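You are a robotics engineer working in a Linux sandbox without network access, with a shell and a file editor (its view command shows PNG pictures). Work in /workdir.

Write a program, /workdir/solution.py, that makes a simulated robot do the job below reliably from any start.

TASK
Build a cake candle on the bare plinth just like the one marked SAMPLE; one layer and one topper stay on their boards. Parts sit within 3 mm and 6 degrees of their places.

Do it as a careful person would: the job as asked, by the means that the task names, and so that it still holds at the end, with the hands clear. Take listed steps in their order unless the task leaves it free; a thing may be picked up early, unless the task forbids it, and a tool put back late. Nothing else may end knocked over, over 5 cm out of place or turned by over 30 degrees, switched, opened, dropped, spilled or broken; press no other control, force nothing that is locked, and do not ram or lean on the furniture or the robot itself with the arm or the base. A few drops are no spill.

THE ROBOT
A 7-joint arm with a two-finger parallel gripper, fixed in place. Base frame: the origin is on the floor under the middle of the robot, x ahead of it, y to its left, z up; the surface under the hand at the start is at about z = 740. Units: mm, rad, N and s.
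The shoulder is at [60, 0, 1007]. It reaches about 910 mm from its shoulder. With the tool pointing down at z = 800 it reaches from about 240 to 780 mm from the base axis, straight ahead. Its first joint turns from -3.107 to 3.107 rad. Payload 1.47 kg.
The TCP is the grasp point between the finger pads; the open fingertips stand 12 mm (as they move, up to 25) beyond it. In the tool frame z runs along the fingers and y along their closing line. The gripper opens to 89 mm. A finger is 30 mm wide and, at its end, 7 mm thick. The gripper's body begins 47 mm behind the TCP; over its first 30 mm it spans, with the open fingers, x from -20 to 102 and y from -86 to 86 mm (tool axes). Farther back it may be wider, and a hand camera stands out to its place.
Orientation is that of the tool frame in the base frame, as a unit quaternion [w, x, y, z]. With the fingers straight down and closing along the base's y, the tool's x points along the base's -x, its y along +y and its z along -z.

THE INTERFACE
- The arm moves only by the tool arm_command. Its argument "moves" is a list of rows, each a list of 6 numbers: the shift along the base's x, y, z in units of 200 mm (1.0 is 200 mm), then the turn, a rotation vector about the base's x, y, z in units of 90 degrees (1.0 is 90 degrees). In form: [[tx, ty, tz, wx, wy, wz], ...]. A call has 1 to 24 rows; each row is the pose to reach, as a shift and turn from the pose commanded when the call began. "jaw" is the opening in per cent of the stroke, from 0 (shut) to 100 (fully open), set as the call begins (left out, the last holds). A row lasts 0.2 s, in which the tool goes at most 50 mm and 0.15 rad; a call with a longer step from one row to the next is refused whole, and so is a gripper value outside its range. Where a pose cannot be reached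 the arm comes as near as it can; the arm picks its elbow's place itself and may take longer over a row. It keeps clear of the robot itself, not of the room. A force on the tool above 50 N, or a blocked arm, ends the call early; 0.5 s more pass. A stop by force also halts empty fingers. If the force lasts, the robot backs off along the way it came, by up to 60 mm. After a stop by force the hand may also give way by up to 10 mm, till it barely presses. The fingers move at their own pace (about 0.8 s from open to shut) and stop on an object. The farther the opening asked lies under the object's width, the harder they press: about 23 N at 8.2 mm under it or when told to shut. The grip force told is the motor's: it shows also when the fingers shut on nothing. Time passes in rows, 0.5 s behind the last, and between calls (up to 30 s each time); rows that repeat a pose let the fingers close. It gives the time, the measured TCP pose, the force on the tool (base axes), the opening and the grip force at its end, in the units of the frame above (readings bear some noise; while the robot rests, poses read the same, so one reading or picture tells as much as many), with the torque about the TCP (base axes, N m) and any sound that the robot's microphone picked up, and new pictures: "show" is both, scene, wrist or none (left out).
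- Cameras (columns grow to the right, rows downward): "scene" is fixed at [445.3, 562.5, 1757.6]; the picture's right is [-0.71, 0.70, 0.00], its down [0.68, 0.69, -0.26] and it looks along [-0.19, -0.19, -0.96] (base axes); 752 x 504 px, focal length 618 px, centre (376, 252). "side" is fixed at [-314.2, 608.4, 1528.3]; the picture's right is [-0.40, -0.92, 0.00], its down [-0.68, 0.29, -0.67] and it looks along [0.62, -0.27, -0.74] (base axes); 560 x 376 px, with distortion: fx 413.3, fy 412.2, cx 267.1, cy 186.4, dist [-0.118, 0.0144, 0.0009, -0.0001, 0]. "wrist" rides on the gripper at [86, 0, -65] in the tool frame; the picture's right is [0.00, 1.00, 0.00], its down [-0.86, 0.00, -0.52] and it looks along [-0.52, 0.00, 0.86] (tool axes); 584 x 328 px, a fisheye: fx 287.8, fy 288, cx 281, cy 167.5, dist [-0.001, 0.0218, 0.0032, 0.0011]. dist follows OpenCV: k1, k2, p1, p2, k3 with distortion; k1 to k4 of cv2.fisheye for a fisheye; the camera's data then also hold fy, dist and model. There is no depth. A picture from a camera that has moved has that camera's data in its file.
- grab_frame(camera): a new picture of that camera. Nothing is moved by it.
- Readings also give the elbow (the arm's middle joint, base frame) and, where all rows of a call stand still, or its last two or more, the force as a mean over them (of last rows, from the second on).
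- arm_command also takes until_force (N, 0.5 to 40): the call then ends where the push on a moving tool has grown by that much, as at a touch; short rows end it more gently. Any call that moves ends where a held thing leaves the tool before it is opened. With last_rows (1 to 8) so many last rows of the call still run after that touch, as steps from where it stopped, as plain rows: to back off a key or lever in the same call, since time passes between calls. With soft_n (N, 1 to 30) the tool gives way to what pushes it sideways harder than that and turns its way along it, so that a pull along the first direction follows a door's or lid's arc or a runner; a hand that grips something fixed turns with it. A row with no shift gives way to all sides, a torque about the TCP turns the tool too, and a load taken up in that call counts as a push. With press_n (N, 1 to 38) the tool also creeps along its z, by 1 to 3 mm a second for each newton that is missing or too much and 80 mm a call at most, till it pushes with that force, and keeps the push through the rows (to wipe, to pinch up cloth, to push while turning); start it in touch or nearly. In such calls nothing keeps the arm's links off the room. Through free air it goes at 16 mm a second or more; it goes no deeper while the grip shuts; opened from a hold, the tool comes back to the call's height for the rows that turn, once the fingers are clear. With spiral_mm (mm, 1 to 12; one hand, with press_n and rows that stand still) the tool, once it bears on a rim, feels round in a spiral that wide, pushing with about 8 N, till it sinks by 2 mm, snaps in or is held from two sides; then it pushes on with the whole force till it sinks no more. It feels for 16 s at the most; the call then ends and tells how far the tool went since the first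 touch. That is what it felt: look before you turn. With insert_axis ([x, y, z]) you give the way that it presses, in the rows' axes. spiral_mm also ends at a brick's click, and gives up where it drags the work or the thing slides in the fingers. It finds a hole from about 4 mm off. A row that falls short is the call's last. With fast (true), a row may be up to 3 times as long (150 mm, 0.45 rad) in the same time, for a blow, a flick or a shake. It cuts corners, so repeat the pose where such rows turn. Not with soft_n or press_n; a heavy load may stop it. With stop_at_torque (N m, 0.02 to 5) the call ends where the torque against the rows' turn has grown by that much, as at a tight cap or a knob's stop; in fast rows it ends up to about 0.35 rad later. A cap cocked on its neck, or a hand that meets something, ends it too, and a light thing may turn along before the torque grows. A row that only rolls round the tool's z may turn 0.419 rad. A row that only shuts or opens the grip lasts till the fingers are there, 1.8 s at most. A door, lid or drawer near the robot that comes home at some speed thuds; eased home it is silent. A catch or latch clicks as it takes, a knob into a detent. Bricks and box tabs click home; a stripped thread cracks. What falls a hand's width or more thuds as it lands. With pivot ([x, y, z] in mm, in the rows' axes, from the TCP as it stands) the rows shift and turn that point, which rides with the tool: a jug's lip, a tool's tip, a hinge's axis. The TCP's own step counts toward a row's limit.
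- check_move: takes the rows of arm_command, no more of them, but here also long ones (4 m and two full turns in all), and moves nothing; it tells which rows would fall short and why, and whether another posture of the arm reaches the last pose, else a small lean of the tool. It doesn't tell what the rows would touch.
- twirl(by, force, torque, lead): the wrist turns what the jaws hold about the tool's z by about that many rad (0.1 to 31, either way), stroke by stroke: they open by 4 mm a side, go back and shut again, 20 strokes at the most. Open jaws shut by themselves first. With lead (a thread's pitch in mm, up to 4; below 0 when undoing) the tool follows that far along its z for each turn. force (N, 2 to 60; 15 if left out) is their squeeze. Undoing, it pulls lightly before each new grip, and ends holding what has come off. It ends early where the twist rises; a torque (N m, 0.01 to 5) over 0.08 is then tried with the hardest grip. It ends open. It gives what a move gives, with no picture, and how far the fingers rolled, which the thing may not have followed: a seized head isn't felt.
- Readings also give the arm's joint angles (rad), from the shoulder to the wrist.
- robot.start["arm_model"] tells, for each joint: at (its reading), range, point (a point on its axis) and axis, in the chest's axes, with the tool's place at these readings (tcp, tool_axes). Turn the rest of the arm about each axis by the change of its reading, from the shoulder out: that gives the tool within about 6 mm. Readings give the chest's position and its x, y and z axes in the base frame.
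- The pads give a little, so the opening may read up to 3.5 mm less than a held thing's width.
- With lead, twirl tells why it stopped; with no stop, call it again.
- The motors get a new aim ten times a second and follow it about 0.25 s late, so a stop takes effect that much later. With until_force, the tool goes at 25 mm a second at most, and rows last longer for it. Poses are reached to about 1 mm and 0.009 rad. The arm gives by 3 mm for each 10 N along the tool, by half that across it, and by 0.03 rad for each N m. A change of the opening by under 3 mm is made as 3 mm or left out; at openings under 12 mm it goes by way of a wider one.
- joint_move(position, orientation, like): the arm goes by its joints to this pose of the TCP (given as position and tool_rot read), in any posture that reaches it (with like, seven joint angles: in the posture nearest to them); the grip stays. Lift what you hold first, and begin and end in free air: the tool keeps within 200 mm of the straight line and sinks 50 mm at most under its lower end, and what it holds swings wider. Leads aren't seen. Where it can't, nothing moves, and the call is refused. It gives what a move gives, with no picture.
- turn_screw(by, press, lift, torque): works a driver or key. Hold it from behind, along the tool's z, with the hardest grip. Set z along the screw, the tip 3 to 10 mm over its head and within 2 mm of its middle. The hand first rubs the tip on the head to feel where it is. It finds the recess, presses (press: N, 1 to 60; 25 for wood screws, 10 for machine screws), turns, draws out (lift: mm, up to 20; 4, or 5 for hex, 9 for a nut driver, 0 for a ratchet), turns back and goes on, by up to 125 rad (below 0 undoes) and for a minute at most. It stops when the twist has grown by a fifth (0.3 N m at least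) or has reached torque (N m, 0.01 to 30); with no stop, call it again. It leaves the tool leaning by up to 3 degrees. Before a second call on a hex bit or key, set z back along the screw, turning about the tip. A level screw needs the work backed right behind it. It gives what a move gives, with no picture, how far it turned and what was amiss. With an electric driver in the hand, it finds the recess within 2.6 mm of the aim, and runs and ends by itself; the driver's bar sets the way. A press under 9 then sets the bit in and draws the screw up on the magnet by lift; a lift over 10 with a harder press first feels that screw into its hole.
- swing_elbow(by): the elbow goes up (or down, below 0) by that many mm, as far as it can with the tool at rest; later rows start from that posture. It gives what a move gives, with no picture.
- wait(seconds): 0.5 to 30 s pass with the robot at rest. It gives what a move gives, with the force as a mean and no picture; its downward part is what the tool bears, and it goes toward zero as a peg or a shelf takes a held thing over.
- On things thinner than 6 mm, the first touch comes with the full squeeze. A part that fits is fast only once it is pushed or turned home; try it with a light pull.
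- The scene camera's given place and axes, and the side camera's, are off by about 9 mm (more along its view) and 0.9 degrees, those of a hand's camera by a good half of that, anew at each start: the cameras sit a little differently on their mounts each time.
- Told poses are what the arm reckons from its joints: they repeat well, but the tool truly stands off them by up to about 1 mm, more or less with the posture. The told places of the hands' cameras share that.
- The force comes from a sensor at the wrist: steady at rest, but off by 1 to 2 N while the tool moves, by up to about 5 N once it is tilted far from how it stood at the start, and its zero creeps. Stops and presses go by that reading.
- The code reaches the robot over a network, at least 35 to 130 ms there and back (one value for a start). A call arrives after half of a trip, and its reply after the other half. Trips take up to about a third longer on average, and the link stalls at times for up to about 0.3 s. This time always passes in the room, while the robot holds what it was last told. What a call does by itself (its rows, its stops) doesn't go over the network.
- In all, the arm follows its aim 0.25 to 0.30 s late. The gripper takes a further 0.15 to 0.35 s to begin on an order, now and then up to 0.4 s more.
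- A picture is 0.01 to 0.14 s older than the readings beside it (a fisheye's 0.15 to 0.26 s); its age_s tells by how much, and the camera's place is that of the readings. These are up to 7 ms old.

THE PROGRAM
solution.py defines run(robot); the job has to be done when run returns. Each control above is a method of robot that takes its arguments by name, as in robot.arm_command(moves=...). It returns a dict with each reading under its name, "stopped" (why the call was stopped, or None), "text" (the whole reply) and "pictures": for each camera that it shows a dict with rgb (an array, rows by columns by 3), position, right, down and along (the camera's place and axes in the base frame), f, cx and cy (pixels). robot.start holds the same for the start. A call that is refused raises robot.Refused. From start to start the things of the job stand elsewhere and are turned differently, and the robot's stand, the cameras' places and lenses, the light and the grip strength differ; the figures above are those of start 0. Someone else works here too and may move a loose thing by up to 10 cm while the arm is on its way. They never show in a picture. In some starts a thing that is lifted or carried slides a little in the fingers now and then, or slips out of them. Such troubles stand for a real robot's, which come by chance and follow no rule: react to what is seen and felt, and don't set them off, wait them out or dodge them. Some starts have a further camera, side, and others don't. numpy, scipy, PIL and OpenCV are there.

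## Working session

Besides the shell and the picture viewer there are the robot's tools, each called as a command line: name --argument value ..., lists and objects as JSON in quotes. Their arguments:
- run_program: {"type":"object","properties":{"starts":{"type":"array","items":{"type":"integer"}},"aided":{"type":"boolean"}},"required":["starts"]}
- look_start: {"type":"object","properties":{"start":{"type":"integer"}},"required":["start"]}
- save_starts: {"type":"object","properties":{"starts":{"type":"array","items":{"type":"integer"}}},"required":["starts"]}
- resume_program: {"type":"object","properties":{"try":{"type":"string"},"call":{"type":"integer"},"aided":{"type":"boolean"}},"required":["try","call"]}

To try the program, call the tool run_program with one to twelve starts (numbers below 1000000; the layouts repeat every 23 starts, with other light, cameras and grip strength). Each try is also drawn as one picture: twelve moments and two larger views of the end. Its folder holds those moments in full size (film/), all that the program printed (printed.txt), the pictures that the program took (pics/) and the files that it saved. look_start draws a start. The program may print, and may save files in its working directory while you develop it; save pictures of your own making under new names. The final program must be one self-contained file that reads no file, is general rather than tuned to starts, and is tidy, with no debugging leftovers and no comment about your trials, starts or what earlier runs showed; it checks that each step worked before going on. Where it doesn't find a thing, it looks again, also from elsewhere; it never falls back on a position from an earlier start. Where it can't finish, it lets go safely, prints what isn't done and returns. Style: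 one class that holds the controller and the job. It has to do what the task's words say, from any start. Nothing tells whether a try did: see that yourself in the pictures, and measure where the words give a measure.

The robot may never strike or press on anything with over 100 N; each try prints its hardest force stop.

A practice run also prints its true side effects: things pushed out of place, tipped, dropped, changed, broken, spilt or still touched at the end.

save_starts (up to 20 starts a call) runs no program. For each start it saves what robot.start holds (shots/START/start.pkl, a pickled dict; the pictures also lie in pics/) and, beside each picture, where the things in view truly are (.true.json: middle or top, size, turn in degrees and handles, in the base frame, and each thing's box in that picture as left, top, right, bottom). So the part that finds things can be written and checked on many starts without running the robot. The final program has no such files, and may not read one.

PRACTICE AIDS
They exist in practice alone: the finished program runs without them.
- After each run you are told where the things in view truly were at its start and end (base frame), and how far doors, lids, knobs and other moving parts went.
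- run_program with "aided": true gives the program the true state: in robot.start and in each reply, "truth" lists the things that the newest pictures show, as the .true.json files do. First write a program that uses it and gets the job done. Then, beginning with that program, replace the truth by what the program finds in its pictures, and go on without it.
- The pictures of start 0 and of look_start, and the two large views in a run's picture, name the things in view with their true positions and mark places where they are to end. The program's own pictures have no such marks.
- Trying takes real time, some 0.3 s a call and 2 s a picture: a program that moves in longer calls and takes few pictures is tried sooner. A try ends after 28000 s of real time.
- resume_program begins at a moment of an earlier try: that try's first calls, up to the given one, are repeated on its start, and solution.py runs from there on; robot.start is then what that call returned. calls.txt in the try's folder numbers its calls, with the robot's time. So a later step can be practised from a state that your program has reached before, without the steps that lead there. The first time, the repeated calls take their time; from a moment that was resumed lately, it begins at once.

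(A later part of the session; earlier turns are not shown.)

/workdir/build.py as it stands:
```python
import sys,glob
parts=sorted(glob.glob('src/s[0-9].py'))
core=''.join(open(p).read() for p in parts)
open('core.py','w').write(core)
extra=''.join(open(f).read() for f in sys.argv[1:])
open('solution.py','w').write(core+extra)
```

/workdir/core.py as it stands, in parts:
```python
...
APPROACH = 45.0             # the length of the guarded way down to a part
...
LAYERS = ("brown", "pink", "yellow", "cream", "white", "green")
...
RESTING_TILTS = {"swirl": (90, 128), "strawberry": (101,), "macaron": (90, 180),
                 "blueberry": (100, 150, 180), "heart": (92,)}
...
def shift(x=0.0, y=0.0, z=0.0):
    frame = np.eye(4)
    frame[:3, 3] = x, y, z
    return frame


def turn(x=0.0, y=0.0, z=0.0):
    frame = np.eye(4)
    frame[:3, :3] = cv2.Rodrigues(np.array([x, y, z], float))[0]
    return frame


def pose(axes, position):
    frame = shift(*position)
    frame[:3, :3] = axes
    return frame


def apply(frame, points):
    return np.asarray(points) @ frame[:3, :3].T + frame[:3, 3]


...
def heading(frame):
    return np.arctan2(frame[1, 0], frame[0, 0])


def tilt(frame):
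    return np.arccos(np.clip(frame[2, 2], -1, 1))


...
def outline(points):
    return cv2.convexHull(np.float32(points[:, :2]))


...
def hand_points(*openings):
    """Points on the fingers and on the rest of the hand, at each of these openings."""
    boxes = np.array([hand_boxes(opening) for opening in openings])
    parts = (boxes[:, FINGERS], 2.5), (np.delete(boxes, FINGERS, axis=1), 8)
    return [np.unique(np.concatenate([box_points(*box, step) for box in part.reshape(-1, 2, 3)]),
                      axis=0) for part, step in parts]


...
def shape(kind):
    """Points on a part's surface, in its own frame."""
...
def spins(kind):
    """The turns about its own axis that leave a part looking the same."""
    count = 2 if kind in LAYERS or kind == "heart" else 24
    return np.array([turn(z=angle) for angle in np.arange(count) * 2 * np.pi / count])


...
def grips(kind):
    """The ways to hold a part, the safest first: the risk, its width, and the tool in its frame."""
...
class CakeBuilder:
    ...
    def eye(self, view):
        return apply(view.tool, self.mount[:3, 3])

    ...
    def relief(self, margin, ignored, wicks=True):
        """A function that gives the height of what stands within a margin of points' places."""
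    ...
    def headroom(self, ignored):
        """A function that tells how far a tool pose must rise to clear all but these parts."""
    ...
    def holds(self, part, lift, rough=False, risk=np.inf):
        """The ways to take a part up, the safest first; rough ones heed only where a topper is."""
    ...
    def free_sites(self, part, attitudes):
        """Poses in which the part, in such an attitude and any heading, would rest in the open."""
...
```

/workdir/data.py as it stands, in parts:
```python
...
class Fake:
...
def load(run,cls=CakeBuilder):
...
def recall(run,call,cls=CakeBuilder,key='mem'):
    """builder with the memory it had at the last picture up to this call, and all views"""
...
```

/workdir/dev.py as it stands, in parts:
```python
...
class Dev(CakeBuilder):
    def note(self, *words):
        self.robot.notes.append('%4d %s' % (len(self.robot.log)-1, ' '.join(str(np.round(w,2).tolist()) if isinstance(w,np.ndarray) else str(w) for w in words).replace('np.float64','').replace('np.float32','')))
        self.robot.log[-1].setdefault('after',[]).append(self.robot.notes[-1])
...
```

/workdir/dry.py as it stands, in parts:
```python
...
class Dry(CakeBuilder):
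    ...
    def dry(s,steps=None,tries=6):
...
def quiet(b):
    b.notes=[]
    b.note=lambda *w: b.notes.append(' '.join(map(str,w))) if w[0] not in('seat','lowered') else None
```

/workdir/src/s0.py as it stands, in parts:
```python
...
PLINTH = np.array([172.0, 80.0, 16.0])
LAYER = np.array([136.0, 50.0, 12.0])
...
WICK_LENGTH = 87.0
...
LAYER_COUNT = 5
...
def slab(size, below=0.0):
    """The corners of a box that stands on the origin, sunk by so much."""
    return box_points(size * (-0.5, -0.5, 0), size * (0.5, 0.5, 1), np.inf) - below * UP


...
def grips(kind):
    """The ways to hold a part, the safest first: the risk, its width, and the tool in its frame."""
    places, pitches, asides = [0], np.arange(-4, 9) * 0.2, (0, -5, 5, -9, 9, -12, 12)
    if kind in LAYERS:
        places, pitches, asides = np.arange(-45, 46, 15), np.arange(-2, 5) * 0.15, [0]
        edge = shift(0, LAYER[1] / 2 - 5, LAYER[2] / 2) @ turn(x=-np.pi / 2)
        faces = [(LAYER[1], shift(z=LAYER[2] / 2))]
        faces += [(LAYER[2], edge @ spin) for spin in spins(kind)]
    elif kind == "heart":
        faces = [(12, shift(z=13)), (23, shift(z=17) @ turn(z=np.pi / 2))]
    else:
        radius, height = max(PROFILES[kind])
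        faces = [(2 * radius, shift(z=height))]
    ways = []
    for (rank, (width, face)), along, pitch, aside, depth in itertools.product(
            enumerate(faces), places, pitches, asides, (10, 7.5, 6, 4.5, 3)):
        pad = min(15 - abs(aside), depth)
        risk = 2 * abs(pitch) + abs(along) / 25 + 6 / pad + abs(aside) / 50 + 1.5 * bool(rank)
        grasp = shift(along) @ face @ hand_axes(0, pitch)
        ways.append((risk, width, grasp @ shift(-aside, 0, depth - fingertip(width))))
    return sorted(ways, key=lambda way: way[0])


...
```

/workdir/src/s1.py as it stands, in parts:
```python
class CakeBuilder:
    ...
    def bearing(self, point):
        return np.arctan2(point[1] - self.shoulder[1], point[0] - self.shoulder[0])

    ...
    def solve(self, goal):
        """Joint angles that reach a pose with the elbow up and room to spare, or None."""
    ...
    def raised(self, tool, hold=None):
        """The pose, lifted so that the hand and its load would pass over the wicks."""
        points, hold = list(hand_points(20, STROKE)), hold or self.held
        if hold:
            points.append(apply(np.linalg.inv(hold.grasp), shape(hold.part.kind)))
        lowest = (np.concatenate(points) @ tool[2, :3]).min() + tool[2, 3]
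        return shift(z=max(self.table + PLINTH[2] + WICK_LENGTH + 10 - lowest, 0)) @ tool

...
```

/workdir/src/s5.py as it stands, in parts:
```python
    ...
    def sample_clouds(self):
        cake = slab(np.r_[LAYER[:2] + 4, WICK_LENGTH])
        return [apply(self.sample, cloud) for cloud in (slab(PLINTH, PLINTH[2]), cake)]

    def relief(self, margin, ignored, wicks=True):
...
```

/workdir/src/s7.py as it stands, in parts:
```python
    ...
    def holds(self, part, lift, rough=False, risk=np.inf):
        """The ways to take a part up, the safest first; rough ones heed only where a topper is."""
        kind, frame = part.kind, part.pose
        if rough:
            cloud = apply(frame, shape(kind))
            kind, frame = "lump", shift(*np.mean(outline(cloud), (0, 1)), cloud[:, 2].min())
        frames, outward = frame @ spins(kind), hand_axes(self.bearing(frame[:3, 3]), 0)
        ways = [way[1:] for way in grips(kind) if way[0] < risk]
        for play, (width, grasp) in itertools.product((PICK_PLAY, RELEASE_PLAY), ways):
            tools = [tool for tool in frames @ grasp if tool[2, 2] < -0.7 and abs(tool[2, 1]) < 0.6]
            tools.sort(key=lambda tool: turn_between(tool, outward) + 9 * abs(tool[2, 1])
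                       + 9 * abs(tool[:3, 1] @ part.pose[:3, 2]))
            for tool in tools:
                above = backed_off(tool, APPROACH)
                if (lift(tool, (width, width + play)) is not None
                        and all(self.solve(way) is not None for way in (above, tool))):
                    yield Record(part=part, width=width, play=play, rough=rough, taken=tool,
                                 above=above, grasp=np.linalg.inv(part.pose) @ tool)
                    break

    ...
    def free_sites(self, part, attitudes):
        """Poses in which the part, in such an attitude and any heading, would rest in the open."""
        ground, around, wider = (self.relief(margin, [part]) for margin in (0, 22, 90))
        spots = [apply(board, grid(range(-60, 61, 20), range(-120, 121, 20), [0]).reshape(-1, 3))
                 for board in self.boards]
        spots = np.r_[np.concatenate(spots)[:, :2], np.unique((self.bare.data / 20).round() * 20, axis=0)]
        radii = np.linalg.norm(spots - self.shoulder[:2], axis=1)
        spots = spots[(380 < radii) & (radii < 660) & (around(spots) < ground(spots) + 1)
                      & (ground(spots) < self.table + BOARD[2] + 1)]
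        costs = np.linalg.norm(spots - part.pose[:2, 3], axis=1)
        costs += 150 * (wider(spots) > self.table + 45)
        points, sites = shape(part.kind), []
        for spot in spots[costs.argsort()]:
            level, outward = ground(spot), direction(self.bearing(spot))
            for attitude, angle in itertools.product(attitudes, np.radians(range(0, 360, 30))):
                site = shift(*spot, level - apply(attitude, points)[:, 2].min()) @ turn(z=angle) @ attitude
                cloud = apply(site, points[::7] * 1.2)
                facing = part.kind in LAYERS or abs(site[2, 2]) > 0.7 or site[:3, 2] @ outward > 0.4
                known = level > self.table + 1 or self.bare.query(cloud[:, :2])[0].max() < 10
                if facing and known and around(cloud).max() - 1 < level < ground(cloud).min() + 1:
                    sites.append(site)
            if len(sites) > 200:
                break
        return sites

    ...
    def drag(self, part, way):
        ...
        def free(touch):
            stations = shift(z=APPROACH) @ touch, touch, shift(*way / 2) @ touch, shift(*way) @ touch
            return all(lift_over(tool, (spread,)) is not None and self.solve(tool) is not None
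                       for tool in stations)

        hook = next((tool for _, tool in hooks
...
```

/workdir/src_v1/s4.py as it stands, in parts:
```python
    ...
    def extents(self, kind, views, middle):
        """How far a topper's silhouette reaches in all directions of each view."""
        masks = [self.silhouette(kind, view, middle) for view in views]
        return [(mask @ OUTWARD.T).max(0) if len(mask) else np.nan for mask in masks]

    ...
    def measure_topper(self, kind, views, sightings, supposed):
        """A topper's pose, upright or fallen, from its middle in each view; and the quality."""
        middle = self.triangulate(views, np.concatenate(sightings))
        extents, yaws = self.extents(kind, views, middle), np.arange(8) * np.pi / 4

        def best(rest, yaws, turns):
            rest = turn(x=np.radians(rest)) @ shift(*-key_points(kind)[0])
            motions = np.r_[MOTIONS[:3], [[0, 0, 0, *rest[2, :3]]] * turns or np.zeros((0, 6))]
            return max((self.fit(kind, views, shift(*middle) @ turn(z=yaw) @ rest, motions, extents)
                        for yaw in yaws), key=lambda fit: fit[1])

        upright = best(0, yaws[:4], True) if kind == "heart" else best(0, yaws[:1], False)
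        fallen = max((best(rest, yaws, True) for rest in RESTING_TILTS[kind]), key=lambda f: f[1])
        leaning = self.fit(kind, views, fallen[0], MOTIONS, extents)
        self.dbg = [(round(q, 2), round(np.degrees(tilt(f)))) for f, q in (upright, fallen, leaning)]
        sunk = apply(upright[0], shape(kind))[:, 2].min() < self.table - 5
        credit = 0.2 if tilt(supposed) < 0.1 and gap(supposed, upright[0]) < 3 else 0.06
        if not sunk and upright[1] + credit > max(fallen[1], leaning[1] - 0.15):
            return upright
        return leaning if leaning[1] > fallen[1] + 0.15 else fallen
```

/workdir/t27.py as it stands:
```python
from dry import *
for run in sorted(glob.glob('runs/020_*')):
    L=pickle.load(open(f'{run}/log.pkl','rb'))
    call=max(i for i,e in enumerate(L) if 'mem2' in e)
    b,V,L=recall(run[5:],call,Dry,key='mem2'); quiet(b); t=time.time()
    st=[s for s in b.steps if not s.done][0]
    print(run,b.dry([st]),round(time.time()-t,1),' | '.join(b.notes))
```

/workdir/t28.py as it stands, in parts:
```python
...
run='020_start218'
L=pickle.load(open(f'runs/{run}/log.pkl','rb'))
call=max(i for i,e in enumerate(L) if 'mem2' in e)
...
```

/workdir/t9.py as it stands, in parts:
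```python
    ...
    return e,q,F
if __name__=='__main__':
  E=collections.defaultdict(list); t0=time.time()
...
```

```bash
cd /workdir && python3 - <<'E'
s=open('src/s7.py').read()
s=s.replace('''            stations = shift(z=APPROACH) @ touch, touch, shift(*way / 2) @ touch, shift(*way) @ touch
            return all(lift_over(tool, (spread,)) is not None and self.solve(tool) is not None
                       for tool in stations)
''','''            return (all(lift_over(shift(*way * share) @ touch, (spread,)) is not None
                        for share in np.linspace(0, 1, 5))
                    and all(self.solve(shift(z=rise) @ touch) is not None for rise in (0, APPROACH)))
''')
open('src/s7.py','w').write(s)
E
python3 build.py; python3 t27.py; cat > t29.py <<'E'
from dry import *
run,call,kind='015_start184',433,'swirl'
b,V,L=recall(run,call,Dry); b.bare=pickle.loads([e for e in L[:call] if 'mem' in e][-1]['mem'])['bare']
p=[p for p in b.parts if p.kind==kind][0]; p.pose,b.plinth=pickle.load(open(f'runs/{run}/case.pkl','rb'))
print(apply(np.linalg.inv(b.plinth),p.pose[:3,3]),tilt(p.pose),b.plinth[:3,3],np.degrees(heading(b.plinth)),np.degrees(b.bearing(b.plinth[:3,3])),[ (s.kind,s.done) for s in b.steps][5:])
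print(apply(np.linalg.inv(b.plinth),b.sample[:3,3]),[apply(np.linalg.inv(b.plinth),x[:3,3]) for x in b.boards])
reliefs = b.relief(1.5, [p]), b.relief(5, [p])
res=[]
for risk,w,g in grips(kind):
    for tool in p.pose@spins(kind)@g:
        if tool[2,2]<-0.7:
            need=[(r(apply(tool,P))-apply(tool,P)[:,2]).max()+sp for P,r,sp in zip(hand_points(w,w+7),reliefs,(1.4,4))]
            res.append((max(need),*need,round(np.degrees(heading(np.linalg.inv(b.plinth)@tool))),round(np.pi-tilt(tool),1),g[:3,3],b.solve(tool) is not None if max(need)<3 else 0))
res.sort(key=lambda r:r[0])
for r in res[:12]: print(r)
E
python3 t29.py | sed 's/np.float64//g'
```

```text
runs/020_start211 True 5.0 pick cream [-0.  -0.  24.1] 0.0  | aside cream [400. 380. 765.] 0.0 | drag brown [-34. -29.   0.] 0.35 hook [30. 26. 23.] | pick brown [ 0.   0.  24.1] 0.0 
runs/020_start218 True 4.4 pick cream [-0.   0.  24.1] 0.0  | aside cream [640. 140. 765.] 0.0 | drag brown [-78. -35.   0.] 0.55 hook [34. 15. 24.] | pick brown [-0.   0.  24.1] 0.0 
runs/020_start219 True 8.6 pick pink [ 0.   0.  24.1] 0.0  | aside pink [440. 280. 764.] 0.0 | pick cream [-15.   -0.   24.1] 0.0  | aside cream [587. 127. 764.] 0.0 | drag brown [-71. -63.   0.] 0.6 hook [27. 24. 24.] | pick brown [-0.  -0.  24.1] 0.0 
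runs/020_start221 True 5.2 pick cream [-0.   0.  24.1] 0.0  | aside cream [460. 200. 764.] 0.0 | drag brown [-56. -32.   0.] 0.4 hook [34. 19. 23.] | pick brown [-0.   0.  24.1] 0.0 
runs/020_start224 True 5.3 pick cream [-0.   0.  24.1] 0.0  | aside cream [700. 140. 765.] 0.0 | drag brown [-62. -59.   0.] 0.55 hook [27. 25. 24.] | pick brown [-0.   0.  24.1] 0.0 
runs/020_start227 True 2.1 drag white [-36. -54.   0.] 0.55 hook [20. 31. 24.] | pick white [ 0.   0.  24.1] 0.0 
[ 29.31 -52.85 -16.  ] 0.0 [405.69 479.03 756.38] 49.07719842867726 54.1725596489927 [('heart', True), ('strawberry', True), ('macaron', True), ('swirl', True), ('swirl', False)]
[169.97  22.25   0.  ] [array([ -83.52, -172.31,  -16.  ]), array([ -5.  , 282.88, -16.  ])]
((9.295241746628585), (9.295241746628585), (3.650063020231073), -94, (0.6), array([ 8.25,  0.  , 25.42]), 0)
((9.295241746628585), (9.295241746628585), (-7.2664381910939255), 86, (0.6), array([-8.25,  0.  , 25.42]), 0)
((9.512411928703637), (9.512411928703637), (6.473275387206286), -94, (0.6), array([12.38,  0.  , 22.6 ]), 0)
((9.512411928703637), (9.512411928703637), (-4.443225824118713), 86, (0.6), array([-12.38,   0.  ,  22.6 ]), 0)
((9.642714037948645), (9.642714037948645), (1.3914931266509711), -94, (0.6), array([ 4.95,  0.  , 27.68]), 0)
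((9.642714037948645), (9.642714037948645), (-9.525008084674027), 86, (0.6), array([-4.95,  0.  , 27.68]), 0)
((10.815433021153718), (10.815433021153718), (6.473275387206286), -79, (0.6), array([12.38,  0.  , 22.6 ]), 0)
((10.815433021153718), (10.815433021153718), (-4.443225824118713), 101, (0.6), array([-12.38,   0.  ,  22.6 ]), 0)
((10.880717460313145), (10.880717460313145), (2.629496549015471), -94, (0.6), array([ 4.1 ,  0.  , 26.44]), 0)
((10.880717460313145), (10.880717460313145), (-8.287004662309528), 86, (0.6), array([-4.1 ,  0.  , 26.44]), 0)
((10.945735130398726), (10.945735130398726), (1.3914931266509711), -79, (0.6), array([ 4.95,  0.  , 27.68]), 0)
((10.945735130398726), (10.945735130398726), (-9.525008084674027), 101, (0.6), array([-4.95,  0.  , 27.68]), 0)
```

```bash
cd /workdir && cat >> t29.py <<'E'
print([(q.kind,apply(np.linalg.inv(b.plinth),q.pose[:3,3]).round()) for q in b.parts])
for r in [r for r in res if r[4]==0 and abs(abs(r[3])-90)<10][:6]: print(r)
print(np.degrees(heading(np.linalg.inv(b.plinth)@b.boards[0])))
E
python3 t29.py | sed 's/np.float64//g' | tail -8
```

```text
[('green', array([105., 253.,  -4.])), ('blueberry', array([-126.,  265.,   -4.])), ('swirl', array([ 29., -53., -16.]))]
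((11.9), (11.9), (-17.5), -94, (0.0), array([ 9.  ,  0.  , 26.42]), 0)
((11.9), (11.9), (-17.5), -94, (0.0), array([12.  ,  0.  , 26.42]), 0)
((13.4), (13.4), (-16.0), -94, (0.0), array([ 9.  ,  0.  , 24.92]), 0)
((13.4), (13.4), (-16.0), -94, (0.0), array([12.  ,  0.  , 24.92]), 0)
((14.9), (14.9), (-14.5), -94, (0.0), array([ 9.  ,  0.  , 23.42]), 0)
((14.9), (14.9), (-14.5), -94, (0.0), array([12.  ,  0.  , 23.42]), 0)
94.92280157132278
```

```bash
cd /workdir && python3 - <<'E'
s=open('src/s4.py').read()
s=s.replace('''        extents, yaws = self.extents(kind, views, middle), np.arange(8) * np.pi / 4
''','''        extents = self.extents(kind, views, middle)
        yaws = heading(self.plinth) + np.arange(8) * np.pi / 4
''')
open('src/s4.py','w').write(s)
s=open('src/s7.py').read()
s=s.replace('''            kind, frame = "lump", shift(*np.mean(outline(cloud), (0, 1)), cloud[:, 2].min())
''','''            foot = *np.mean(outline(cloud), (0, 1)), cloud[:, 2].min()
            kind, frame = "lump", pose(self.plinth[:3, :3], foot)
''')
open('src/s7.py','w').write(s)
E
python3 build.py; cat > t30.py <<'E'
# random fallen states of toppers / layers near the cake: does the planner get them home?
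from dry import *
import sys, multiprocessing as mp
RUNS=['013_start162','013_start165','013_start169','013_start178','013_start181','021_start211','021_start218','021_start227']
def base(run):
    L=pickle.load(open(f'runs/{run}/log.pkl','rb')); out={}
    for e in L:
        if 'mem2' in e:
            m=pickle.loads(e['mem2']); n=sum(s.done for s in m['steps']); out.setdefault(n,e['mem2'])
    bare=L[0].get('bare') or pickle.loads(out[0]).get('bare')
    return L[0]['reply'],out,bare
B={r:base(r) for r in RUNS}
def case(seed):
    rng=np.random.default_rng(seed); run=RUNS[seed%len(RUNS)]; start,mems,bare=B[run]
    f=Fake(); f.start=start; b=Dry(f); n=int(rng.integers(LO,HI))
    for k,v in pickle.loads(mems[n]).items(): setattr(b,k,v)
    b.bare=bare; quiet(b); st=b.steps[n]; p=[q for q in b.parts if q.kind==st.kind][0]; P=shape(p.kind)
    ground=b.relief(0,[p])
    for _ in range(1000):
        if p.kind in LAYERS: att=turn(z=rng.normal()*0.4)
        else:
            t=rng.choice([0 if p.kind=='swirl' else RESTING_TILTS[p.kind][0],*RESTING_TILTS[p.kind]])
            att=turn(z=rng.uniform(0,6.28)*(t>0))@turn(x=np.radians(t))
            if p.kind=='heart': att=turn(z=rng.uniform(0,6.28))@turn(y=np.radians(92))
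        T=b.plinth@shift(rng.uniform(-130,130),rng.uniform(-100,100))@att; C=apply(T,P); g=ground(C)
        if np.mean(g>g.max()-1)<(0.999 if g.max()<b.table+5 else 0.8) or g.max()>b.table+77: continue
        T[2,3]+=g.max()-C[:,2].min(); p.pose=T; break
    where=apply(np.linalg.inv(b.plinth),T[:3,3]).round(); t0=time.time()
    try: ok=b.dry([st])
    except Exception as e: ok=False; b.notes.append(repr(e))
    return seed,ok,run[-3:],p.kind,where,round(np.degrees(tilt(T))),round(np.degrees(np.arctan2(*(np.linalg.inv(b.plinth)@T)[1::-1,2 if p.kind not in LAYERS else 0]))),round(time.time()-t0),b.notes
if __name__=='__main__':
    LO,HI,a,z=map(int,sys.argv[1:5])
    with mp.Pool(NP:=__import__('os').cpu_count()) as pool: R=pool.map(case,range(a,z),1)
    print(NP,sum(r[1] for r in R),len(R),'time',np.percentile([r[7] for r in R],[50,90,100]),'actions',np.bincount([sum(n.startswith(('pick','drag')) for n in r[8]) for r in R]))
    for r in R:
        if not r[1]: print(*r[:8],' | '.join(r[8])[-200:])
E
nproc; OMP_NUM_THREADS=1 timeout 560 python3 t30.py 5 10 0 80
```

```text
2Traceback (most recent call last):
  File "/workdir/t30.py", line 12, in <module>
    B={r:base(r) for r in RUNS}
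         ~~~~^^^
  File "/workdir/t30.py", line 10, in base
    bare=L[0].get('bare') or pickle.loads(out[0]).get('bare')
                                          ~~~^^^
KeyError: 0
```

```bash
cd /workdir && python3 - <<'E'
s=open('t30.py').read()
s=s.replace("if 'mem2' in e:\n            m=pickle.loads(e['mem2']); n=sum(s.done for s in m['steps']); out.setdefault(n,e['mem2'])","if 'mem' in e:\n            m=pickle.loads(e['mem']); n=sum(s.done for s in m['steps'])\n            if m['steps'] and m['held'] is None and len([p for p in m['parts']])==12-n: out.setdefault(n,e['mem'])")
s=s.replace("RUNS=['013_start162','013_start165','013_start169','013_start178','013_start181','021_start211','021_start218','021_start227']","RUNS=['013_start162','013_start165','013_start169','013_start181','021_start211','021_start218','021_start219','021_start227']")
s=s.replace("    b.bare=bare;","    for q in b.parts: q.dropped=False\n    b.bare=bare;")
open('t30.py','w').write(s)
E
OMP_NUM_THREADS=1 timeout 560 python3 t30.py 5 10 0 60
```

```text
2 34 60 time [ 2.  18.4 38. ] actions [ 9 16 11  7  0  0 17]
0 False 162 swirl [-119.  -97.   -5.] 90 7 38 ugh | aside swirl [407. 405. 768.] 1.57 | pick swirl [-0.3 16.1  8.3] 1.57 rough | aside swirl [407. 405. 768.] 1.57 | pick swirl [-0.3 16.1  8.3] 1.57 rough | aside swirl [407. 405. 768.] 1.57 | LOOP
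2 False 169 swirl [ 82. -82. -16.] 0 0 4 SETBACK the swirl part cannot be gripped
5 False 218 swirl [-24. -91.  -2.] 128 48 22 ugh | aside swirl [357. 487. 767.] 1.57 | pick swirl [-0.9 16.1  7.9] 1.57 rough | aside swirl [357. 487. 767.] 1.57 | pick swirl [-0.9 16.1  7.9] 1.57 rough | aside swirl [357. 487. 767.] 1.57 | LOOP
6 False 219 macaron [-98. -90.   2.] 180 155 3 e macaron [540. 440. 766.] 3.14 | pick macaron [ 0.   0.  -9.1] 3.14 rough | aside macaron [540. 440. 766.] 3.14 | pick macaron [ 0.   0.  -9.1] 3.14 rough | aside macaron [540. 440. 766.] 3.14 | LOOP
9 False 165 macaron [27. 56.  2.] 180 13 2 SETBACK the macaron part cannot be gripped
10 False 169 swirl [ 85. -70.  -2.] 128 -15 2 SETBACK the swirl part cannot be gripped
14 False 219 heart [-9. 14. 72.] 92 -102 5 aside heart [361. 461. 766.] 1.61 | pick heart [-15.    0.    0.3] 1.61 rough | aside heart [361. 461. 766.] 1.61 | pick heart [-15.    0.    0.3] 1.61 rough | aside heart [361. 461. 766.] 1.61 | LOOP
15 False 227 swirl [-40. -91.  -2.] 128 -156 18 ugh | aside swirl [457. 395. 780.] 1.57 | pick swirl [-6.5 14.9  7.7] 1.57 rough | aside swirl [457. 395. 780.] 1.57 | pick swirl [-6.5 14.9  7.7] 1.57 rough | aside swirl [457. 395. 780.] 1.57 | LOOP
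18 False 169 swirl [-57. -83.  -5.] 90 168 15 ugh | aside swirl [519. 308. 767.] 1.57 | pick swirl [-0.6 16.1  8.4] 1.57 rough | aside swirl [519. 308. 767.] 1.57 | pick swirl [-0.6 16.1  8.4] 1.57 rough | aside swirl [519. 308. 767.] 1.57 | LOOP
24 False 162 strawberry [ 97. -83.  -4.] 101 115 4 01. 491. 768.] 1.76 | pick strawberry [ 0.1 16.8  7.6] 1.76 rough | aside strawberry [501. 491. 768.] 1.76 | pick strawberry [ 0.1 16.8  7.6] 1.76 rough | aside strawberry [501. 491. 768.] 1.76 | LOOP
26 False 169 swirl [-112.   43.   -5.] 90 -6 14 ugh | aside swirl [347. 346. 767.] 1.57 | pick swirl [-0.6 16.1  8.9] 1.57 rough | aside swirl [347. 346. 767.] 1.57 | pick swirl [-0.6 16.1  8.9] 1.57 rough | aside swirl [347. 346. 767.] 1.57 | LOOP
32 False 162 swirl [121.  34.  -5.] 90 -100 2 SETBACK the swirl part cannot be gripped
33 False 165 swirl [106. -49.  -5.] 90 115 2 SETBACK the swirl part cannot be gripped
36 False 211 strawberry [102. -19.  -4.] 101 53 2 SETBACK the strawberry part cannot be gripped
37 False 218 heart [ 53. -36.  12.] 92 25 2 SETBACK the heart part cannot be gripped
38 False 219 strawberry [ -4. -73.  -4.] 101 68 2 SETBACK the strawberry part cannot be gripped
40 False 162 macaron [115. -88.   2.] 180 160 2 e macaron [542. 425. 780.] 3.14 | pick macaron [ 0.   0.  -9.1] 3.14 rough | aside macaron [542. 425. 780.] 3.14 | pick macaron [ 0.   0.  -9.1] 3.14 rough | aside macaron [542. 425. 780.] 3.14 | LOOP
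41 False 165 swirl [-97.  65.  -2.] 128 -174 31 ugh | aside swirl [336. 547. 767.] 1.57 | pick swirl [-8.4 13.8  7.8] 1.57 rough | aside swirl [336. 547. 767.] 1.57 | pick swirl [-8.4 13.8  7.8] 1.57 rough | aside swirl [336. 547. 767.] 1.57 | LOOP
42 False 169 heart [ 51. -81.  -4.] 92 -51 3 aside heart [576. 400. 767.] 1.61 | pick heart [-14.8  -0.5  -4.7] 1.61 rough | aside heart [576. 400. 767.] 1.61 | pick heart [-14.8  -0.5  -4.7] 1.61 rough | aside heart [576. 400. 767.] 1.61 | LOOP
45 False 218 swirl [69. 62. -5.] 90 100 33 ugh | aside swirl [409. 459. 767.] 1.57 | pick swirl [ 0.9 16.1  8.8] 1.57 rough | aside swirl [409. 459. 767.] 1.57 | pick swirl [ 0.9 16.1  8.8] 1.57 rough | aside swirl [409. 459. 767.] 1.57 | LOOP
46 False 219 macaron [65. 76.  2.] 180 94 2 e macaron [280. 520. 766.] 3.14 | pick macaron [-0.  -0.  -9.1] 3.14 rough | aside macaron [280. 520. 766.] 3.14 | pick macaron [-0.  -0.  -9.1] 3.14 rough | aside macaron [280. 520. 766.] 3.14 | LOOP
49 False 165 heart [  2. -78.  -4.] 92 -2 3 aside heart [541. 440. 767.] 1.61 | pick heart [-15.    0.    0.3] 1.61 rough | aside heart [541. 440. 767.] 1.61 | pick heart [-15.    0.    0.3] 1.61 rough | aside heart [541. 440. 767.] 1.61 | LOOP
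50 False 169 swirl [12. 95. -2.] 128 -150 22 ugh | aside swirl [322. 564. 779.] 1.57 | pick swirl [ 0.6 16.1  7.2] 1.57 rough | aside swirl [322. 564. 779.] 1.57 | pick swirl [ 0.6 16.1  7.2] 1.57 rough | aside swirl [322. 564. 779.] 1.57 | LOOP
52 False 211 swirl [  5. -99.  -5.] 90 117 5 ugh | aside swirl [540. 448. 768.] 1.57 | pick swirl [ 0.2 16.1  7.8] 1.57 rough | aside swirl [540. 448. 768.] 1.57 | pick swirl [ 0.2 16.1  7.8] 1.57 rough | aside swirl [540. 448. 768.] 1.57 | LOOP
56 False 162 strawberry [125.  45.  -4.] 101 -84 2 SETBACK the strawberry part cannot be gripped
59 False 181 swirl [-100.  -25.   -5.] 90 -153 32 ugh | aside swirl [235. 506. 768.] 1.57 | pick swirl [-1.  16.1  8.3] 1.57 rough | aside swirl [235. 506. 768.] 1.57 | pick swirl [-1.  16.1  8.3] 1.57 rough | aside swirl [235. 506. 768.] 1.57 | LOOP
```

```bash
cd /workdir && cat > t31.py <<'E'
import t30,sys
from t30 import *
t30.LO,t30.HI=5,10
keep={}
orig=Dry.dry
def dry(s,steps,tries=6):
    keep['b']=s; keep['st']=steps[0]; return orig(s,steps,int(sys.argv[2]))
Dry.dry=dry
r=case(int(sys.argv[1])); print(r)
b=keep['b']; st=keep['st']; p=[q for q in b.parts if q.kind==st.kind]; print([(q.pose[:3,3],q.pose[:3,2]) for q in p]); p=p[0]
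lift=b.headroom([p]); H=list(b.holds(p,lift)); print(len(H))
for h in H[:40:2]: print(h.grasp[:3,3],round(np.pi-tilt(h.grasp),1),round(np.pi-tilt(h.taken),1),end=' | ')
reliefs = b.relief(1.5, [p]), b.relief(5, [p]); res=[]
for risk,w,g in grips(p.kind):
    for tool in p.pose@spins(p.kind)@g:
        if tool[2,2]<-0.7 and abs(tool[2,1])<0.1:
            need=[(r(apply(tool,P))-apply(tool,P)[:,2]).max()+sp for P,r,sp in zip(hand_points(w,w+7),reliefs,(1.4,4))]
            res.append((round(max(need),1),round(np.pi-tilt(g),1),round(np.pi-tilt(tool),1),g[:3,3],b.solve(tool) is not None if max(need)<3 else 0))
res.sort(key=lambda r:r[0]); print()
for r in res[:10]: print(r)
E
python3 t31.py 52 1 | sed 's/np.float64//g'; grep -n "def grips" -A28 src_v1/s0.py
```

```text
(52, False, '211', 'swirl', array([  5., -99.,  -5.]), 90, 117, 1, ['pick swirl [ 0.5 16.1  6.5] 1.57 rough', 'aside swirl [540. 447. 768.] 1.57', 'LOOP'])
[(array([540.  , 440.  , 751.87]), array([0., 1., 0.]))]
1
[-5.58 20.83 -8.14] 1.6 0.3 | 
((15.3), (1.6), (0.0), array([-22.06,   0.  ,   8.86]), 0)
((15.3), (1.6), (0.0), array([-22.27,   0.  ,  15.85]), 0)
((15.4), (1.6), (0.0), array([-21.77,  -0.  ,  -1.14]), 0)
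((15.4), (1.6), (0.0), array([-22.18,   0.  ,  12.86]), 0)
((15.4), (1.6), (0.0), array([-21.57,  -0.  ,  -8.14]), 0)
((15.5), (1.6), (0.0), array([-21.92,  -0.  ,   3.86]), 0)
((15.5), (1.6), (0.0), array([-21.65,  -0.  ,  -5.14]), 0)
((16.8), (1.6), (0.0), array([-20.56,   0.  ,   8.9 ]), 0)
((16.8), (1.6), (0.0), array([-20.77,   0.  ,  15.9 ]), 0)
((16.9), (1.6), (0.0), array([-20.27,  -0.  ,  -1.09]), 0)
222:def grips(kind):
223-    """The ways to hold a part, the safest first: its width there, and the tool in its frame."""
224-    places, pitches = [0], np.arange(-4, 9) * 0.2
225-    if kind in LAYERS:
226-        faces = [(LAYER[1], LAYER[2] / 2, 0)]
227-        places, pitches = np.arange(-45, 46, 15), np.arange(-2, 5) * 0.15
228-    elif kind == "heart":
229-        faces = [(12, 13, 0), (23, 17, np.pi / 2)]
230-    else:
231-        radius, height = max(PROFILES[kind])
232-        faces = [(2 * radius, height, 0)]
233-    ways = []
234-    for (width, height, spin), along, pitch, aside, depth in itertools.product(
235-            faces, places, pitches, (0, -5, 5, -9, 9, -12, 12), (10, 7.5, 6, 4.5, 3)):
236-        pad = min(15 - abs(aside), depth)
237-        cost = 2 * abs(pitch) + abs(along) / 25 + 6 / pad + abs(aside) / 50 + spin
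238-        grasp = shift(along, 0, height) @ hand_axes(spin, pitch)
239-        ways.append((cost, width, grasp @ shift(-aside, 0, depth - fingertip(width))))
240-    return [way[1:] for way in sorted(ways, key=lambda way: way[0])]
241-
242-
243-def key_points(kind):
244-    """What is looked for in a picture: a layer's wick holes, or the middle of a topper."""
245-    return grid(WICKS, [0], LAYER[2:]).reshape(2, 3) if kind in LAYERS else np.array([10 * UP])
246-
247-
248-def likeness(colours, kind):
249-    """From 0 to 1, how well colours suit a kind of thing, lit or shaded; 0 where unseen."""
250-    light, *tint = COLOURS[kind]
```

```bash
cd /workdir && python3 - <<'E'
s=open('src/s0.py').read()
s=s.replace("np.arange(-4, 9) * 0.2, (0","np.arange(-4, 17) * 0.2, (0")
open('src/s0.py','w').write(s)
s=open('src/s5.py').read()
s=s.replace('''        cake = slab(np.r_[LAYER[:2] + 4, WICK_LENGTH])
        return [apply(self.sample, cloud) for cloud in (slab(PLINTH, PLINTH[2]), cake)]
''','''        cake = slab(LAYER * (1, 1, LAYER_COUNT) + (4, 4, 0))
        toppers = slab(np.array([LAYER[0], 28, WICK_LENGTH]))
        return [apply(self.sample, cloud) for cloud in (slab(PLINTH, PLINTH[2]), cake, toppers)]
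''')
open('src/s5.py','w').write(s)
s=open('src/s7.py').read()
s=s.replace('''        costs = np.linalg.norm(spots - part.pose[:2, 3], axis=1)
        costs += 150 * (wider(spots) > self.table + 45)
''','''        costs = np.linalg.norm(spots - part.pose[:2, 3], axis=1)
        costs += 1000 * (wider(spots) > self.table + 45)
''').replace("for margin in (0, 22, 90))","for margin in (0, 22, 110))")
open('src/s7.py','w').write(s)
s=open('t30.py').read()
s=s.replace("            if p.kind=='heart': att=turn(z=rng.uniform(0,6.28))@turn(y=np.radians(92))\n","")
s=s.replace("' | '.join(r[8])[-200:]","' | '.join(r[8])[:130]")
open('t30.py','w').write(s)
E
python3 build.py; OMP_NUM_THREADS=1 timeout 560 python3 t30.py 5 10 0 60
```

```text
2 39 60 time [ 2.  29.1 43. ] actions [ 8 16 13  8  2  0 13]
0 False 162 swirl [-119.  -97.   -5.] 90 7 43 pick swirl [ 0.5 16.1  8.1] 1.57 rough | aside swirl [386. 405. 768.] 1.57 | pick swirl [-0.3 16.1  8.3] 1.57 rough | aside swirl 
2 False 169 swirl [ 82. -82. -16.] 0 0 4 SETBACK the swirl part cannot be gripped
5 False 218 swirl [-24. -91.  -2.] 128 48 29 pick swirl [-3.1 15.  -7.6] 1.92 rough | aside swirl [257. 630. 783.] 2.23 | pick swirl [-0.  17.2 -3.4] 2.0  | aside swirl [258. 
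6 False 219 macaron [-98. -90.   2.] 180 155 26 pick macaron [ -2.3   3.3 -11.7] 2.94 rough | aside macaron [540. 436. 769.] 3.14 | pick macaron [ 0.   0.  -9.1] 3.14 rough | asi
9 False 165 macaron [27. 56.  2.] 180 13 6 SETBACK the macaron part cannot be gripped
10 False 169 swirl [ 85. -70.  -2.] 128 -15 3 SETBACK the swirl part cannot be gripped
15 False 227 swirl [-40. -91.  -2.] 128 -156 22 pick swirl [-5.6 20.8 -8.1] 1.6  | aside swirl [453. 379. 785.] 1.57 | pick swirl [-6.5 14.9  7.7] 1.57 rough | aside swirl [457. 
18 False 169 swirl [-57. -83.  -5.] 90 168 28 pick swirl [ 1.3 16.1  8.4] 1.57 rough | aside swirl [578. 348. 767.] 1.57 | pick swirl [-1.5 16.1  8.5] 1.57 rough | aside swirl 
26 False 169 swirl [-112.   43.   -5.] 90 -6 30 pick swirl [ 0.9 16.1  7.6] 1.57 rough | aside swirl [325. 346. 767.] 1.57 | pick swirl [-0.6 16.1  8.9] 1.57 rough | aside swirl 
32 False 162 swirl [121.  34.  -5.] 90 -100 2 SETBACK the swirl part cannot be gripped
33 False 165 swirl [106. -49.  -5.] 90 115 2 SETBACK the swirl part cannot be gripped
36 False 211 strawberry [102. -19.  -4.] 101 53 3 SETBACK the strawberry part cannot be gripped
38 False 219 strawberry [ -4. -73.  -4.] 101 68 3 SETBACK the strawberry part cannot be gripped
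40 False 162 macaron [115. -88.   2.] 180 160 27 pick macaron [ -0.4  -1.1 -11.3] 2.94 rough | aside macaron [543. 426. 782.] 3.14 | pick macaron [ 0.   0.  -9.1] 3.14 rough | asi
41 False 165 swirl [-97.  65.  -2.] 128 -174 38 pick swirl [-5.6 20.8 -8.1] 1.6  | aside swirl [319. 530. 772.] 1.57 | pick swirl [-8.4 13.8  7.8] 1.57 rough | aside swirl [316. 
45 False 218 swirl [69. 62. -5.] 90 100 36 pick swirl [ 2.6 16.1 16.4] 1.57 rough | aside swirl [397. 439. 767.] 1.57 | pick swirl [ 0.9 16.1  8.8] 1.57 rough | aside swirl 
46 False 219 macaron [65. 76.  2.] 180 94 25 pick macaron [-0.  -0.  -9.1] 3.14 rough | aside macaron [260. 500. 766.] 3.14 | pick macaron [ 0.  -0.  -9.1] 3.14 rough | aside 
50 False 169 swirl [12. 95. -2.] 128 -150 30 pick swirl [ 0.3 14.3 -3.2] 2.23 rough | aside swirl [312. 546. 779.] 2.23 | pick swirl [-0.  17.3 -4.7] 1.8  | aside swirl [302. 
51 False 181 strawberry [-64. -55.  -4.] 101 21 27 pick strawberry [-8.3 16.2  4.5] 1.76 rough | aside strawberry [331. 378. 768.] 1.76 | pick strawberry [ 0.8 16.8  7.8] 1.76 rough
56 False 162 strawberry [125.  45.  -4.] 101 -84 2 SETBACK the strawberry part cannot be gripped
59 False 181 swirl [-100.  -25.   -5.] 90 -153 30 pick swirl [-0.5 16.1  7.1] 1.57 rough | aside swirl [235. 505. 768.] 1.57 | pick swirl [-1.  16.1  8.3] 1.57 rough | aside swirl 
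```

```bash
cd /workdir && cat > t32.py <<'E'
from core import *
np.set_printoptions(suppress=True,precision=1,linewidth=170)
for kind in ('swirl','strawberry','macaron','heart'):
  for t in (0,)+RESTING_TILTS[kind]:
    T=turn(x=np.radians(t)); T[2,3]=-apply(T,shape(kind)[shape(kind)[:,2]>=0] if t==0 else shape(kind))[:,2].min(); out={}
    for risk,w,g in grips(kind):
        for tool in T@spins(kind)@g:
            if abs(tool[2,1])<0.01:
                need=max((-apply(tool,P)[:,2]).max()+sp for P,sp in zip(hand_points(w,w+7),(1.4,4)))
                ax=np.linalg.inv(g)[:3,2]; p=round(float(np.arctan2(ax[0],-ax[2])),1)
                if tool[2,2]<0.1: out[p]=min(out.get(p,99),need)
    print(kind,t,' '.join(f'{p}:{n:.0f}' for p,n in sorted(out.items()) if n<30))
E
python3 t32.py
```

```text
swirl 0 -0.8:12 -0.6:1 -0.4:1 -0.2:0 0.0:-0 0.2:0 0.4:1 0.6:1 0.8:1 1.0:1 1.2:1 1.4:11
swirl 90 -0.8:-5 -0.6:-5 -0.4:-6 -0.2:1 0.6:26 0.8:2 1.0:-5 1.2:-6 1.4:-6 1.6:-7 1.8:-6 2.0:-6 2.2:-5 2.4:-5 2.6:-5 2.8:-6 3.0:11
swirl 128 -3.1:-6 -0.8:12 1.4:9 1.6:-6 1.8:-6 2.0:-6 2.2:-7 2.4:-6 2.6:-6 2.8:-6 3.0:-6
strawberry 0 -0.8:8 -0.6:-2 -0.4:-3 -0.2:-3 0.0:-4 0.2:-3 0.4:-3 0.6:-2 0.8:-2 1.0:-2 1.2:-3 1.4:7
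strawberry 101 -3.1:13 -0.8:-5 -0.6:-5 -0.4:0 0.8:25 1.0:1 1.2:-5 1.4:-5 1.6:-6 1.8:-6 2.0:-6 2.2:-5 2.4:-5 2.6:-5 2.8:-5 3.0:-5
macaron 0 -0.8:2 -0.6:-9 -0.4:-9 -0.2:-10 0.0:-10 0.2:-10 0.4:-9 0.6:-9 0.8:-9 1.0:-9 1.2:-9 1.4:1
macaron 90 -0.8:-5 -0.6:-5 -0.4:-5 -0.2:1 0.6:26 0.8:2 1.0:-5 1.2:-6 1.4:-6 1.6:-6 1.8:-6 2.0:-5 2.2:-5 2.4:-5 2.6:-5 2.8:-6 3.0:11
macaron 180 -3.1:1 2.2:30 2.4:6 2.6:2 2.8:2 3.0:1
heart 0 -0.8:-1 -0.6:-11 -0.4:-12 -0.2:-12 0.0:-13 0.2:-12 0.4:-12 0.6:-11 0.8:-11 1.0:-11 1.2:-12 1.4:-2
heart 92 -0.8:-0 -0.6:-1 -0.4:-1 -0.2:10 0.8:11 1.0:-1 1.2:-1 1.4:-1 1.6:-2 1.8:-1 2.0:-1 2.2:-1 2.4:-0 2.6:-1 2.8:-1 3.0:8
```

```bash
cd /workdir && cat > t31.py <<'E'
import t30,sys
from t30 import *
t30.LO,t30.HI=5,10
keep={}
orig=Dry.dry
def dry(s,steps,tries=6):
    keep['b']=s; keep['st']=steps[0]; return orig(s,steps,int(sys.argv[2]))
Dry.dry=dry
r=case(int(sys.argv[1])); print(r)
b=keep['b']; st=keep['st']; p=[q for q in b.parts if q.kind==st.kind][0]; print(p.pose[:3,3],p.pose[:3,2],b.table,apply(p.pose,shape(p.kind))[:,2].min())
lift=b.headroom([p]); H=list(b.holds(p,lift)); print(len(H), sorted({round(np.pi-tilt(h.grasp),1) for h in H}))
S=b.free_sites(p,[np.eye(4)]); print(len(S),S[0][:3,3])
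for h in H[:6]:
    G=np.array(S[:12])@h.grasp
    print(round(np.pi-tilt(h.grasp),1),h.grasp[:3,3],[lift(g,(h.width,h.width+7),30) for g in G[:1]],[int(b.solve(g) is not None) for g in G],[int(b.solve(b.raised(g,h)) is not None) for g in G])
E
python3 t31.py 18 1 | sed 's/np.float64//g'
```

```text
(18, False, '169', 'swirl', array([-57., -83.,  -5.]), 90, 168, 1, ['pick swirl [ 1.3 16.1  8.4] 1.57 rough', 'aside swirl [578. 348. 767.] 1.57', 'LOOP'])
[580.   340.   750.43] [-0.14  0.99  0.  ] 739.4347050912004 739.4346923828125
192 [(1.2), (1.4), (1.6), (1.8), (2.0), (2.2)]
204 [580.   340.   739.43]
1.2 [ 0.   19.5   2.43] [None] [0, 1, 1, 0, 0, 0, 1, 1, 0, 0, 0, 0] [0, 1, 1, 1, 0, 1, 1, 1, 0, 0, 0, 0]
1.2 [-0.   20.9   2.97] [None] [0, 1, 1, 0, 0, 0, 1, 1, 0, 0, 0, 0] [0, 1, 1, 1, 0, 1, 1, 1, 0, 0, 0, 0]
1.4 [ 0.   18.02  2.53] [None] [0, 0, 1, 0, 0, 0, 1, 1, 0, 0, 0, 0] [0, 1, 1, 0, 0, 0, 1, 1, 0, 0, 0, 0]
1.4 [-0.   18.65  7.72] [None] [0, 0, 1, 0, 0, 0, 1, 1, 0, 0, 0, 0] [0, 1, 1, 0, 0, 0, 1, 1, 0, 0, 0, 0]
1.4 [ 0.   17.8  12.64] [None] [0, 0, 1, 0, 0, 0, 1, 1, 0, 0, 0, 0] [0, 1, 1, 0, 0, 0, 1, 1, 0, 0, 0, 0]
1.4 [ 0.   19.5   2.79] [None] [0, 0, 1, 0, 0, 0, 1, 1, 0, 0, 0, 0] [0, 1, 1, 0, 0, 0, 1, 1, 0, 0, 0, 0]
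```

```bash
cd /workdir && python3 - <<'E'
s=open('src/s7.py').read()
s=s.replace("ground, around, wider = (self.relief(margin, [part]) for margin in (0, 22, 110))","ground, around, *wider = (self.relief(margin, [part]) for margin in (0, 22, 60, 110, 160))")
s=s.replace("        costs += 1000 * (wider(spots) > self.table + 45)\n","        costs += 200 * sum(relief(spots) > ground(spots) + 1 for relief in wider)\n")
open('src/s7.py','w').write(s)
E
python3 build.py; OMP_NUM_THREADS=1 timeout 560 python3 t30.py 5 10 0 60
```

```text
2 41 60 time [ 2.  24.1 38. ] actions [ 8 16 13 10  2  0 11]
2 False 169 swirl [ 82. -82. -16.] 0 0 4 SETBACK the swirl part cannot be gripped
6 False 219 macaron [-98. -90.   2.] 180 155 24 pick macaron [ -2.3   3.3 -11.7] 2.94 rough | aside macaron [380. 396. 769.] 3.14 | pick macaron [-0.   0.  -9.1] 3.14 rough | asi
9 False 165 macaron [27. 56.  2.] 180 13 5 SETBACK the macaron part cannot be gripped
10 False 169 swirl [ 85. -70.  -2.] 128 -15 3 SETBACK the swirl part cannot be gripped
18 False 169 swirl [-57. -83.  -5.] 90 168 38 pick swirl [ 1.3 16.1  8.4] 1.57 rough | aside swirl [580. 213. 779.] 1.57 | pick swirl [ 0.4 16.1  8.3] 1.57 rough | aside swirl 
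24 False 162 strawberry [ 97. -83.  -4.] 101 115 12 pick strawberry [-0.7 18.6  5.8] 1.6 rough | aside strawberry [417. 429. 770.] 1.76 | pick strawberry [ 0.  16.8  7.9] 1.76 rough 
26 False 169 swirl [-112.   43.   -5.] 90 -6 25 pick swirl [ 0.9 16.1  7.6] 1.57 rough | aside swirl [325. 306. 767.] 1.57 | pick swirl [-0.6 16.1  8.9] 1.57 rough | aside swirl 
32 False 162 swirl [121.  34.  -5.] 90 -100 2 SETBACK the swirl part cannot be gripped
33 False 165 swirl [106. -49.  -5.] 90 115 2 SETBACK the swirl part cannot be gripped
36 False 211 strawberry [102. -19.  -4.] 101 53 2 SETBACK the strawberry part cannot be gripped
38 False 219 strawberry [ -4. -73.  -4.] 101 68 3 SETBACK the strawberry part cannot be gripped
40 False 162 macaron [115. -88.   2.] 180 160 23 pick macaron [ -0.4  -1.1 -11.3] 2.94 rough | aside macaron [543. 426. 782.] 3.14 | pick macaron [ 0.   0.  -9.1] 3.14 rough | asi
41 False 165 swirl [-97.  65.  -2.] 128 -174 32 pick swirl [-5.6 20.8 -8.1] 1.6  | aside swirl [304. 453. 773.] 1.57 | pick swirl [-5.  15.4  7.9] 1.57 rough | aside swirl [297. 
46 False 219 macaron [65. 76.  2.] 180 94 26 pick macaron [-0.  -0.  -9.1] 3.14 rough | aside macaron [320. 440. 766.] 3.14 | pick macaron [ 0.  -0.  -9.1] 3.14 rough | aside 
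48 False 162 heart [-75. -79.  -9.] 92 -172 6 pick heart [-0.  20.7  8.8] 1.61 rough | aside heart [419. 429. 768.] 1.61 | pick heart [ 0.  20.7  8.8] 1.61 rough | aside heart 
50 False 169 swirl [12. 95. -2.] 128 -150 38 pick swirl [ 0.3 14.3 -3.2] 2.23 rough | aside swirl [326. 299. 767.] 2.23 | pick swirl [ 0.  17.2 -5. ] 1.6  | aside swirl [315. 
51 False 181 strawberry [-64. -55.  -4.] 101 21 21 pick strawberry [-8.3 16.2  4.5] 1.76 rough | aside strawberry [331. 398. 768.] 1.76 | pick strawberry [ 0.8 16.8  7.8] 1.76 rough
56 False 162 strawberry [125.  45.  -4.] 101 -84 3 SETBACK the strawberry part cannot be gripped
59 False 181 swirl [-100.  -25.   -5.] 90 -153 36 pick swirl [-0.5 16.1  7.1] 1.57 rough | aside swirl [235. 505. 768.] 1.57 | pick swirl [-1.  16.1  8.3] 1.57 rough | aside swirl 
```

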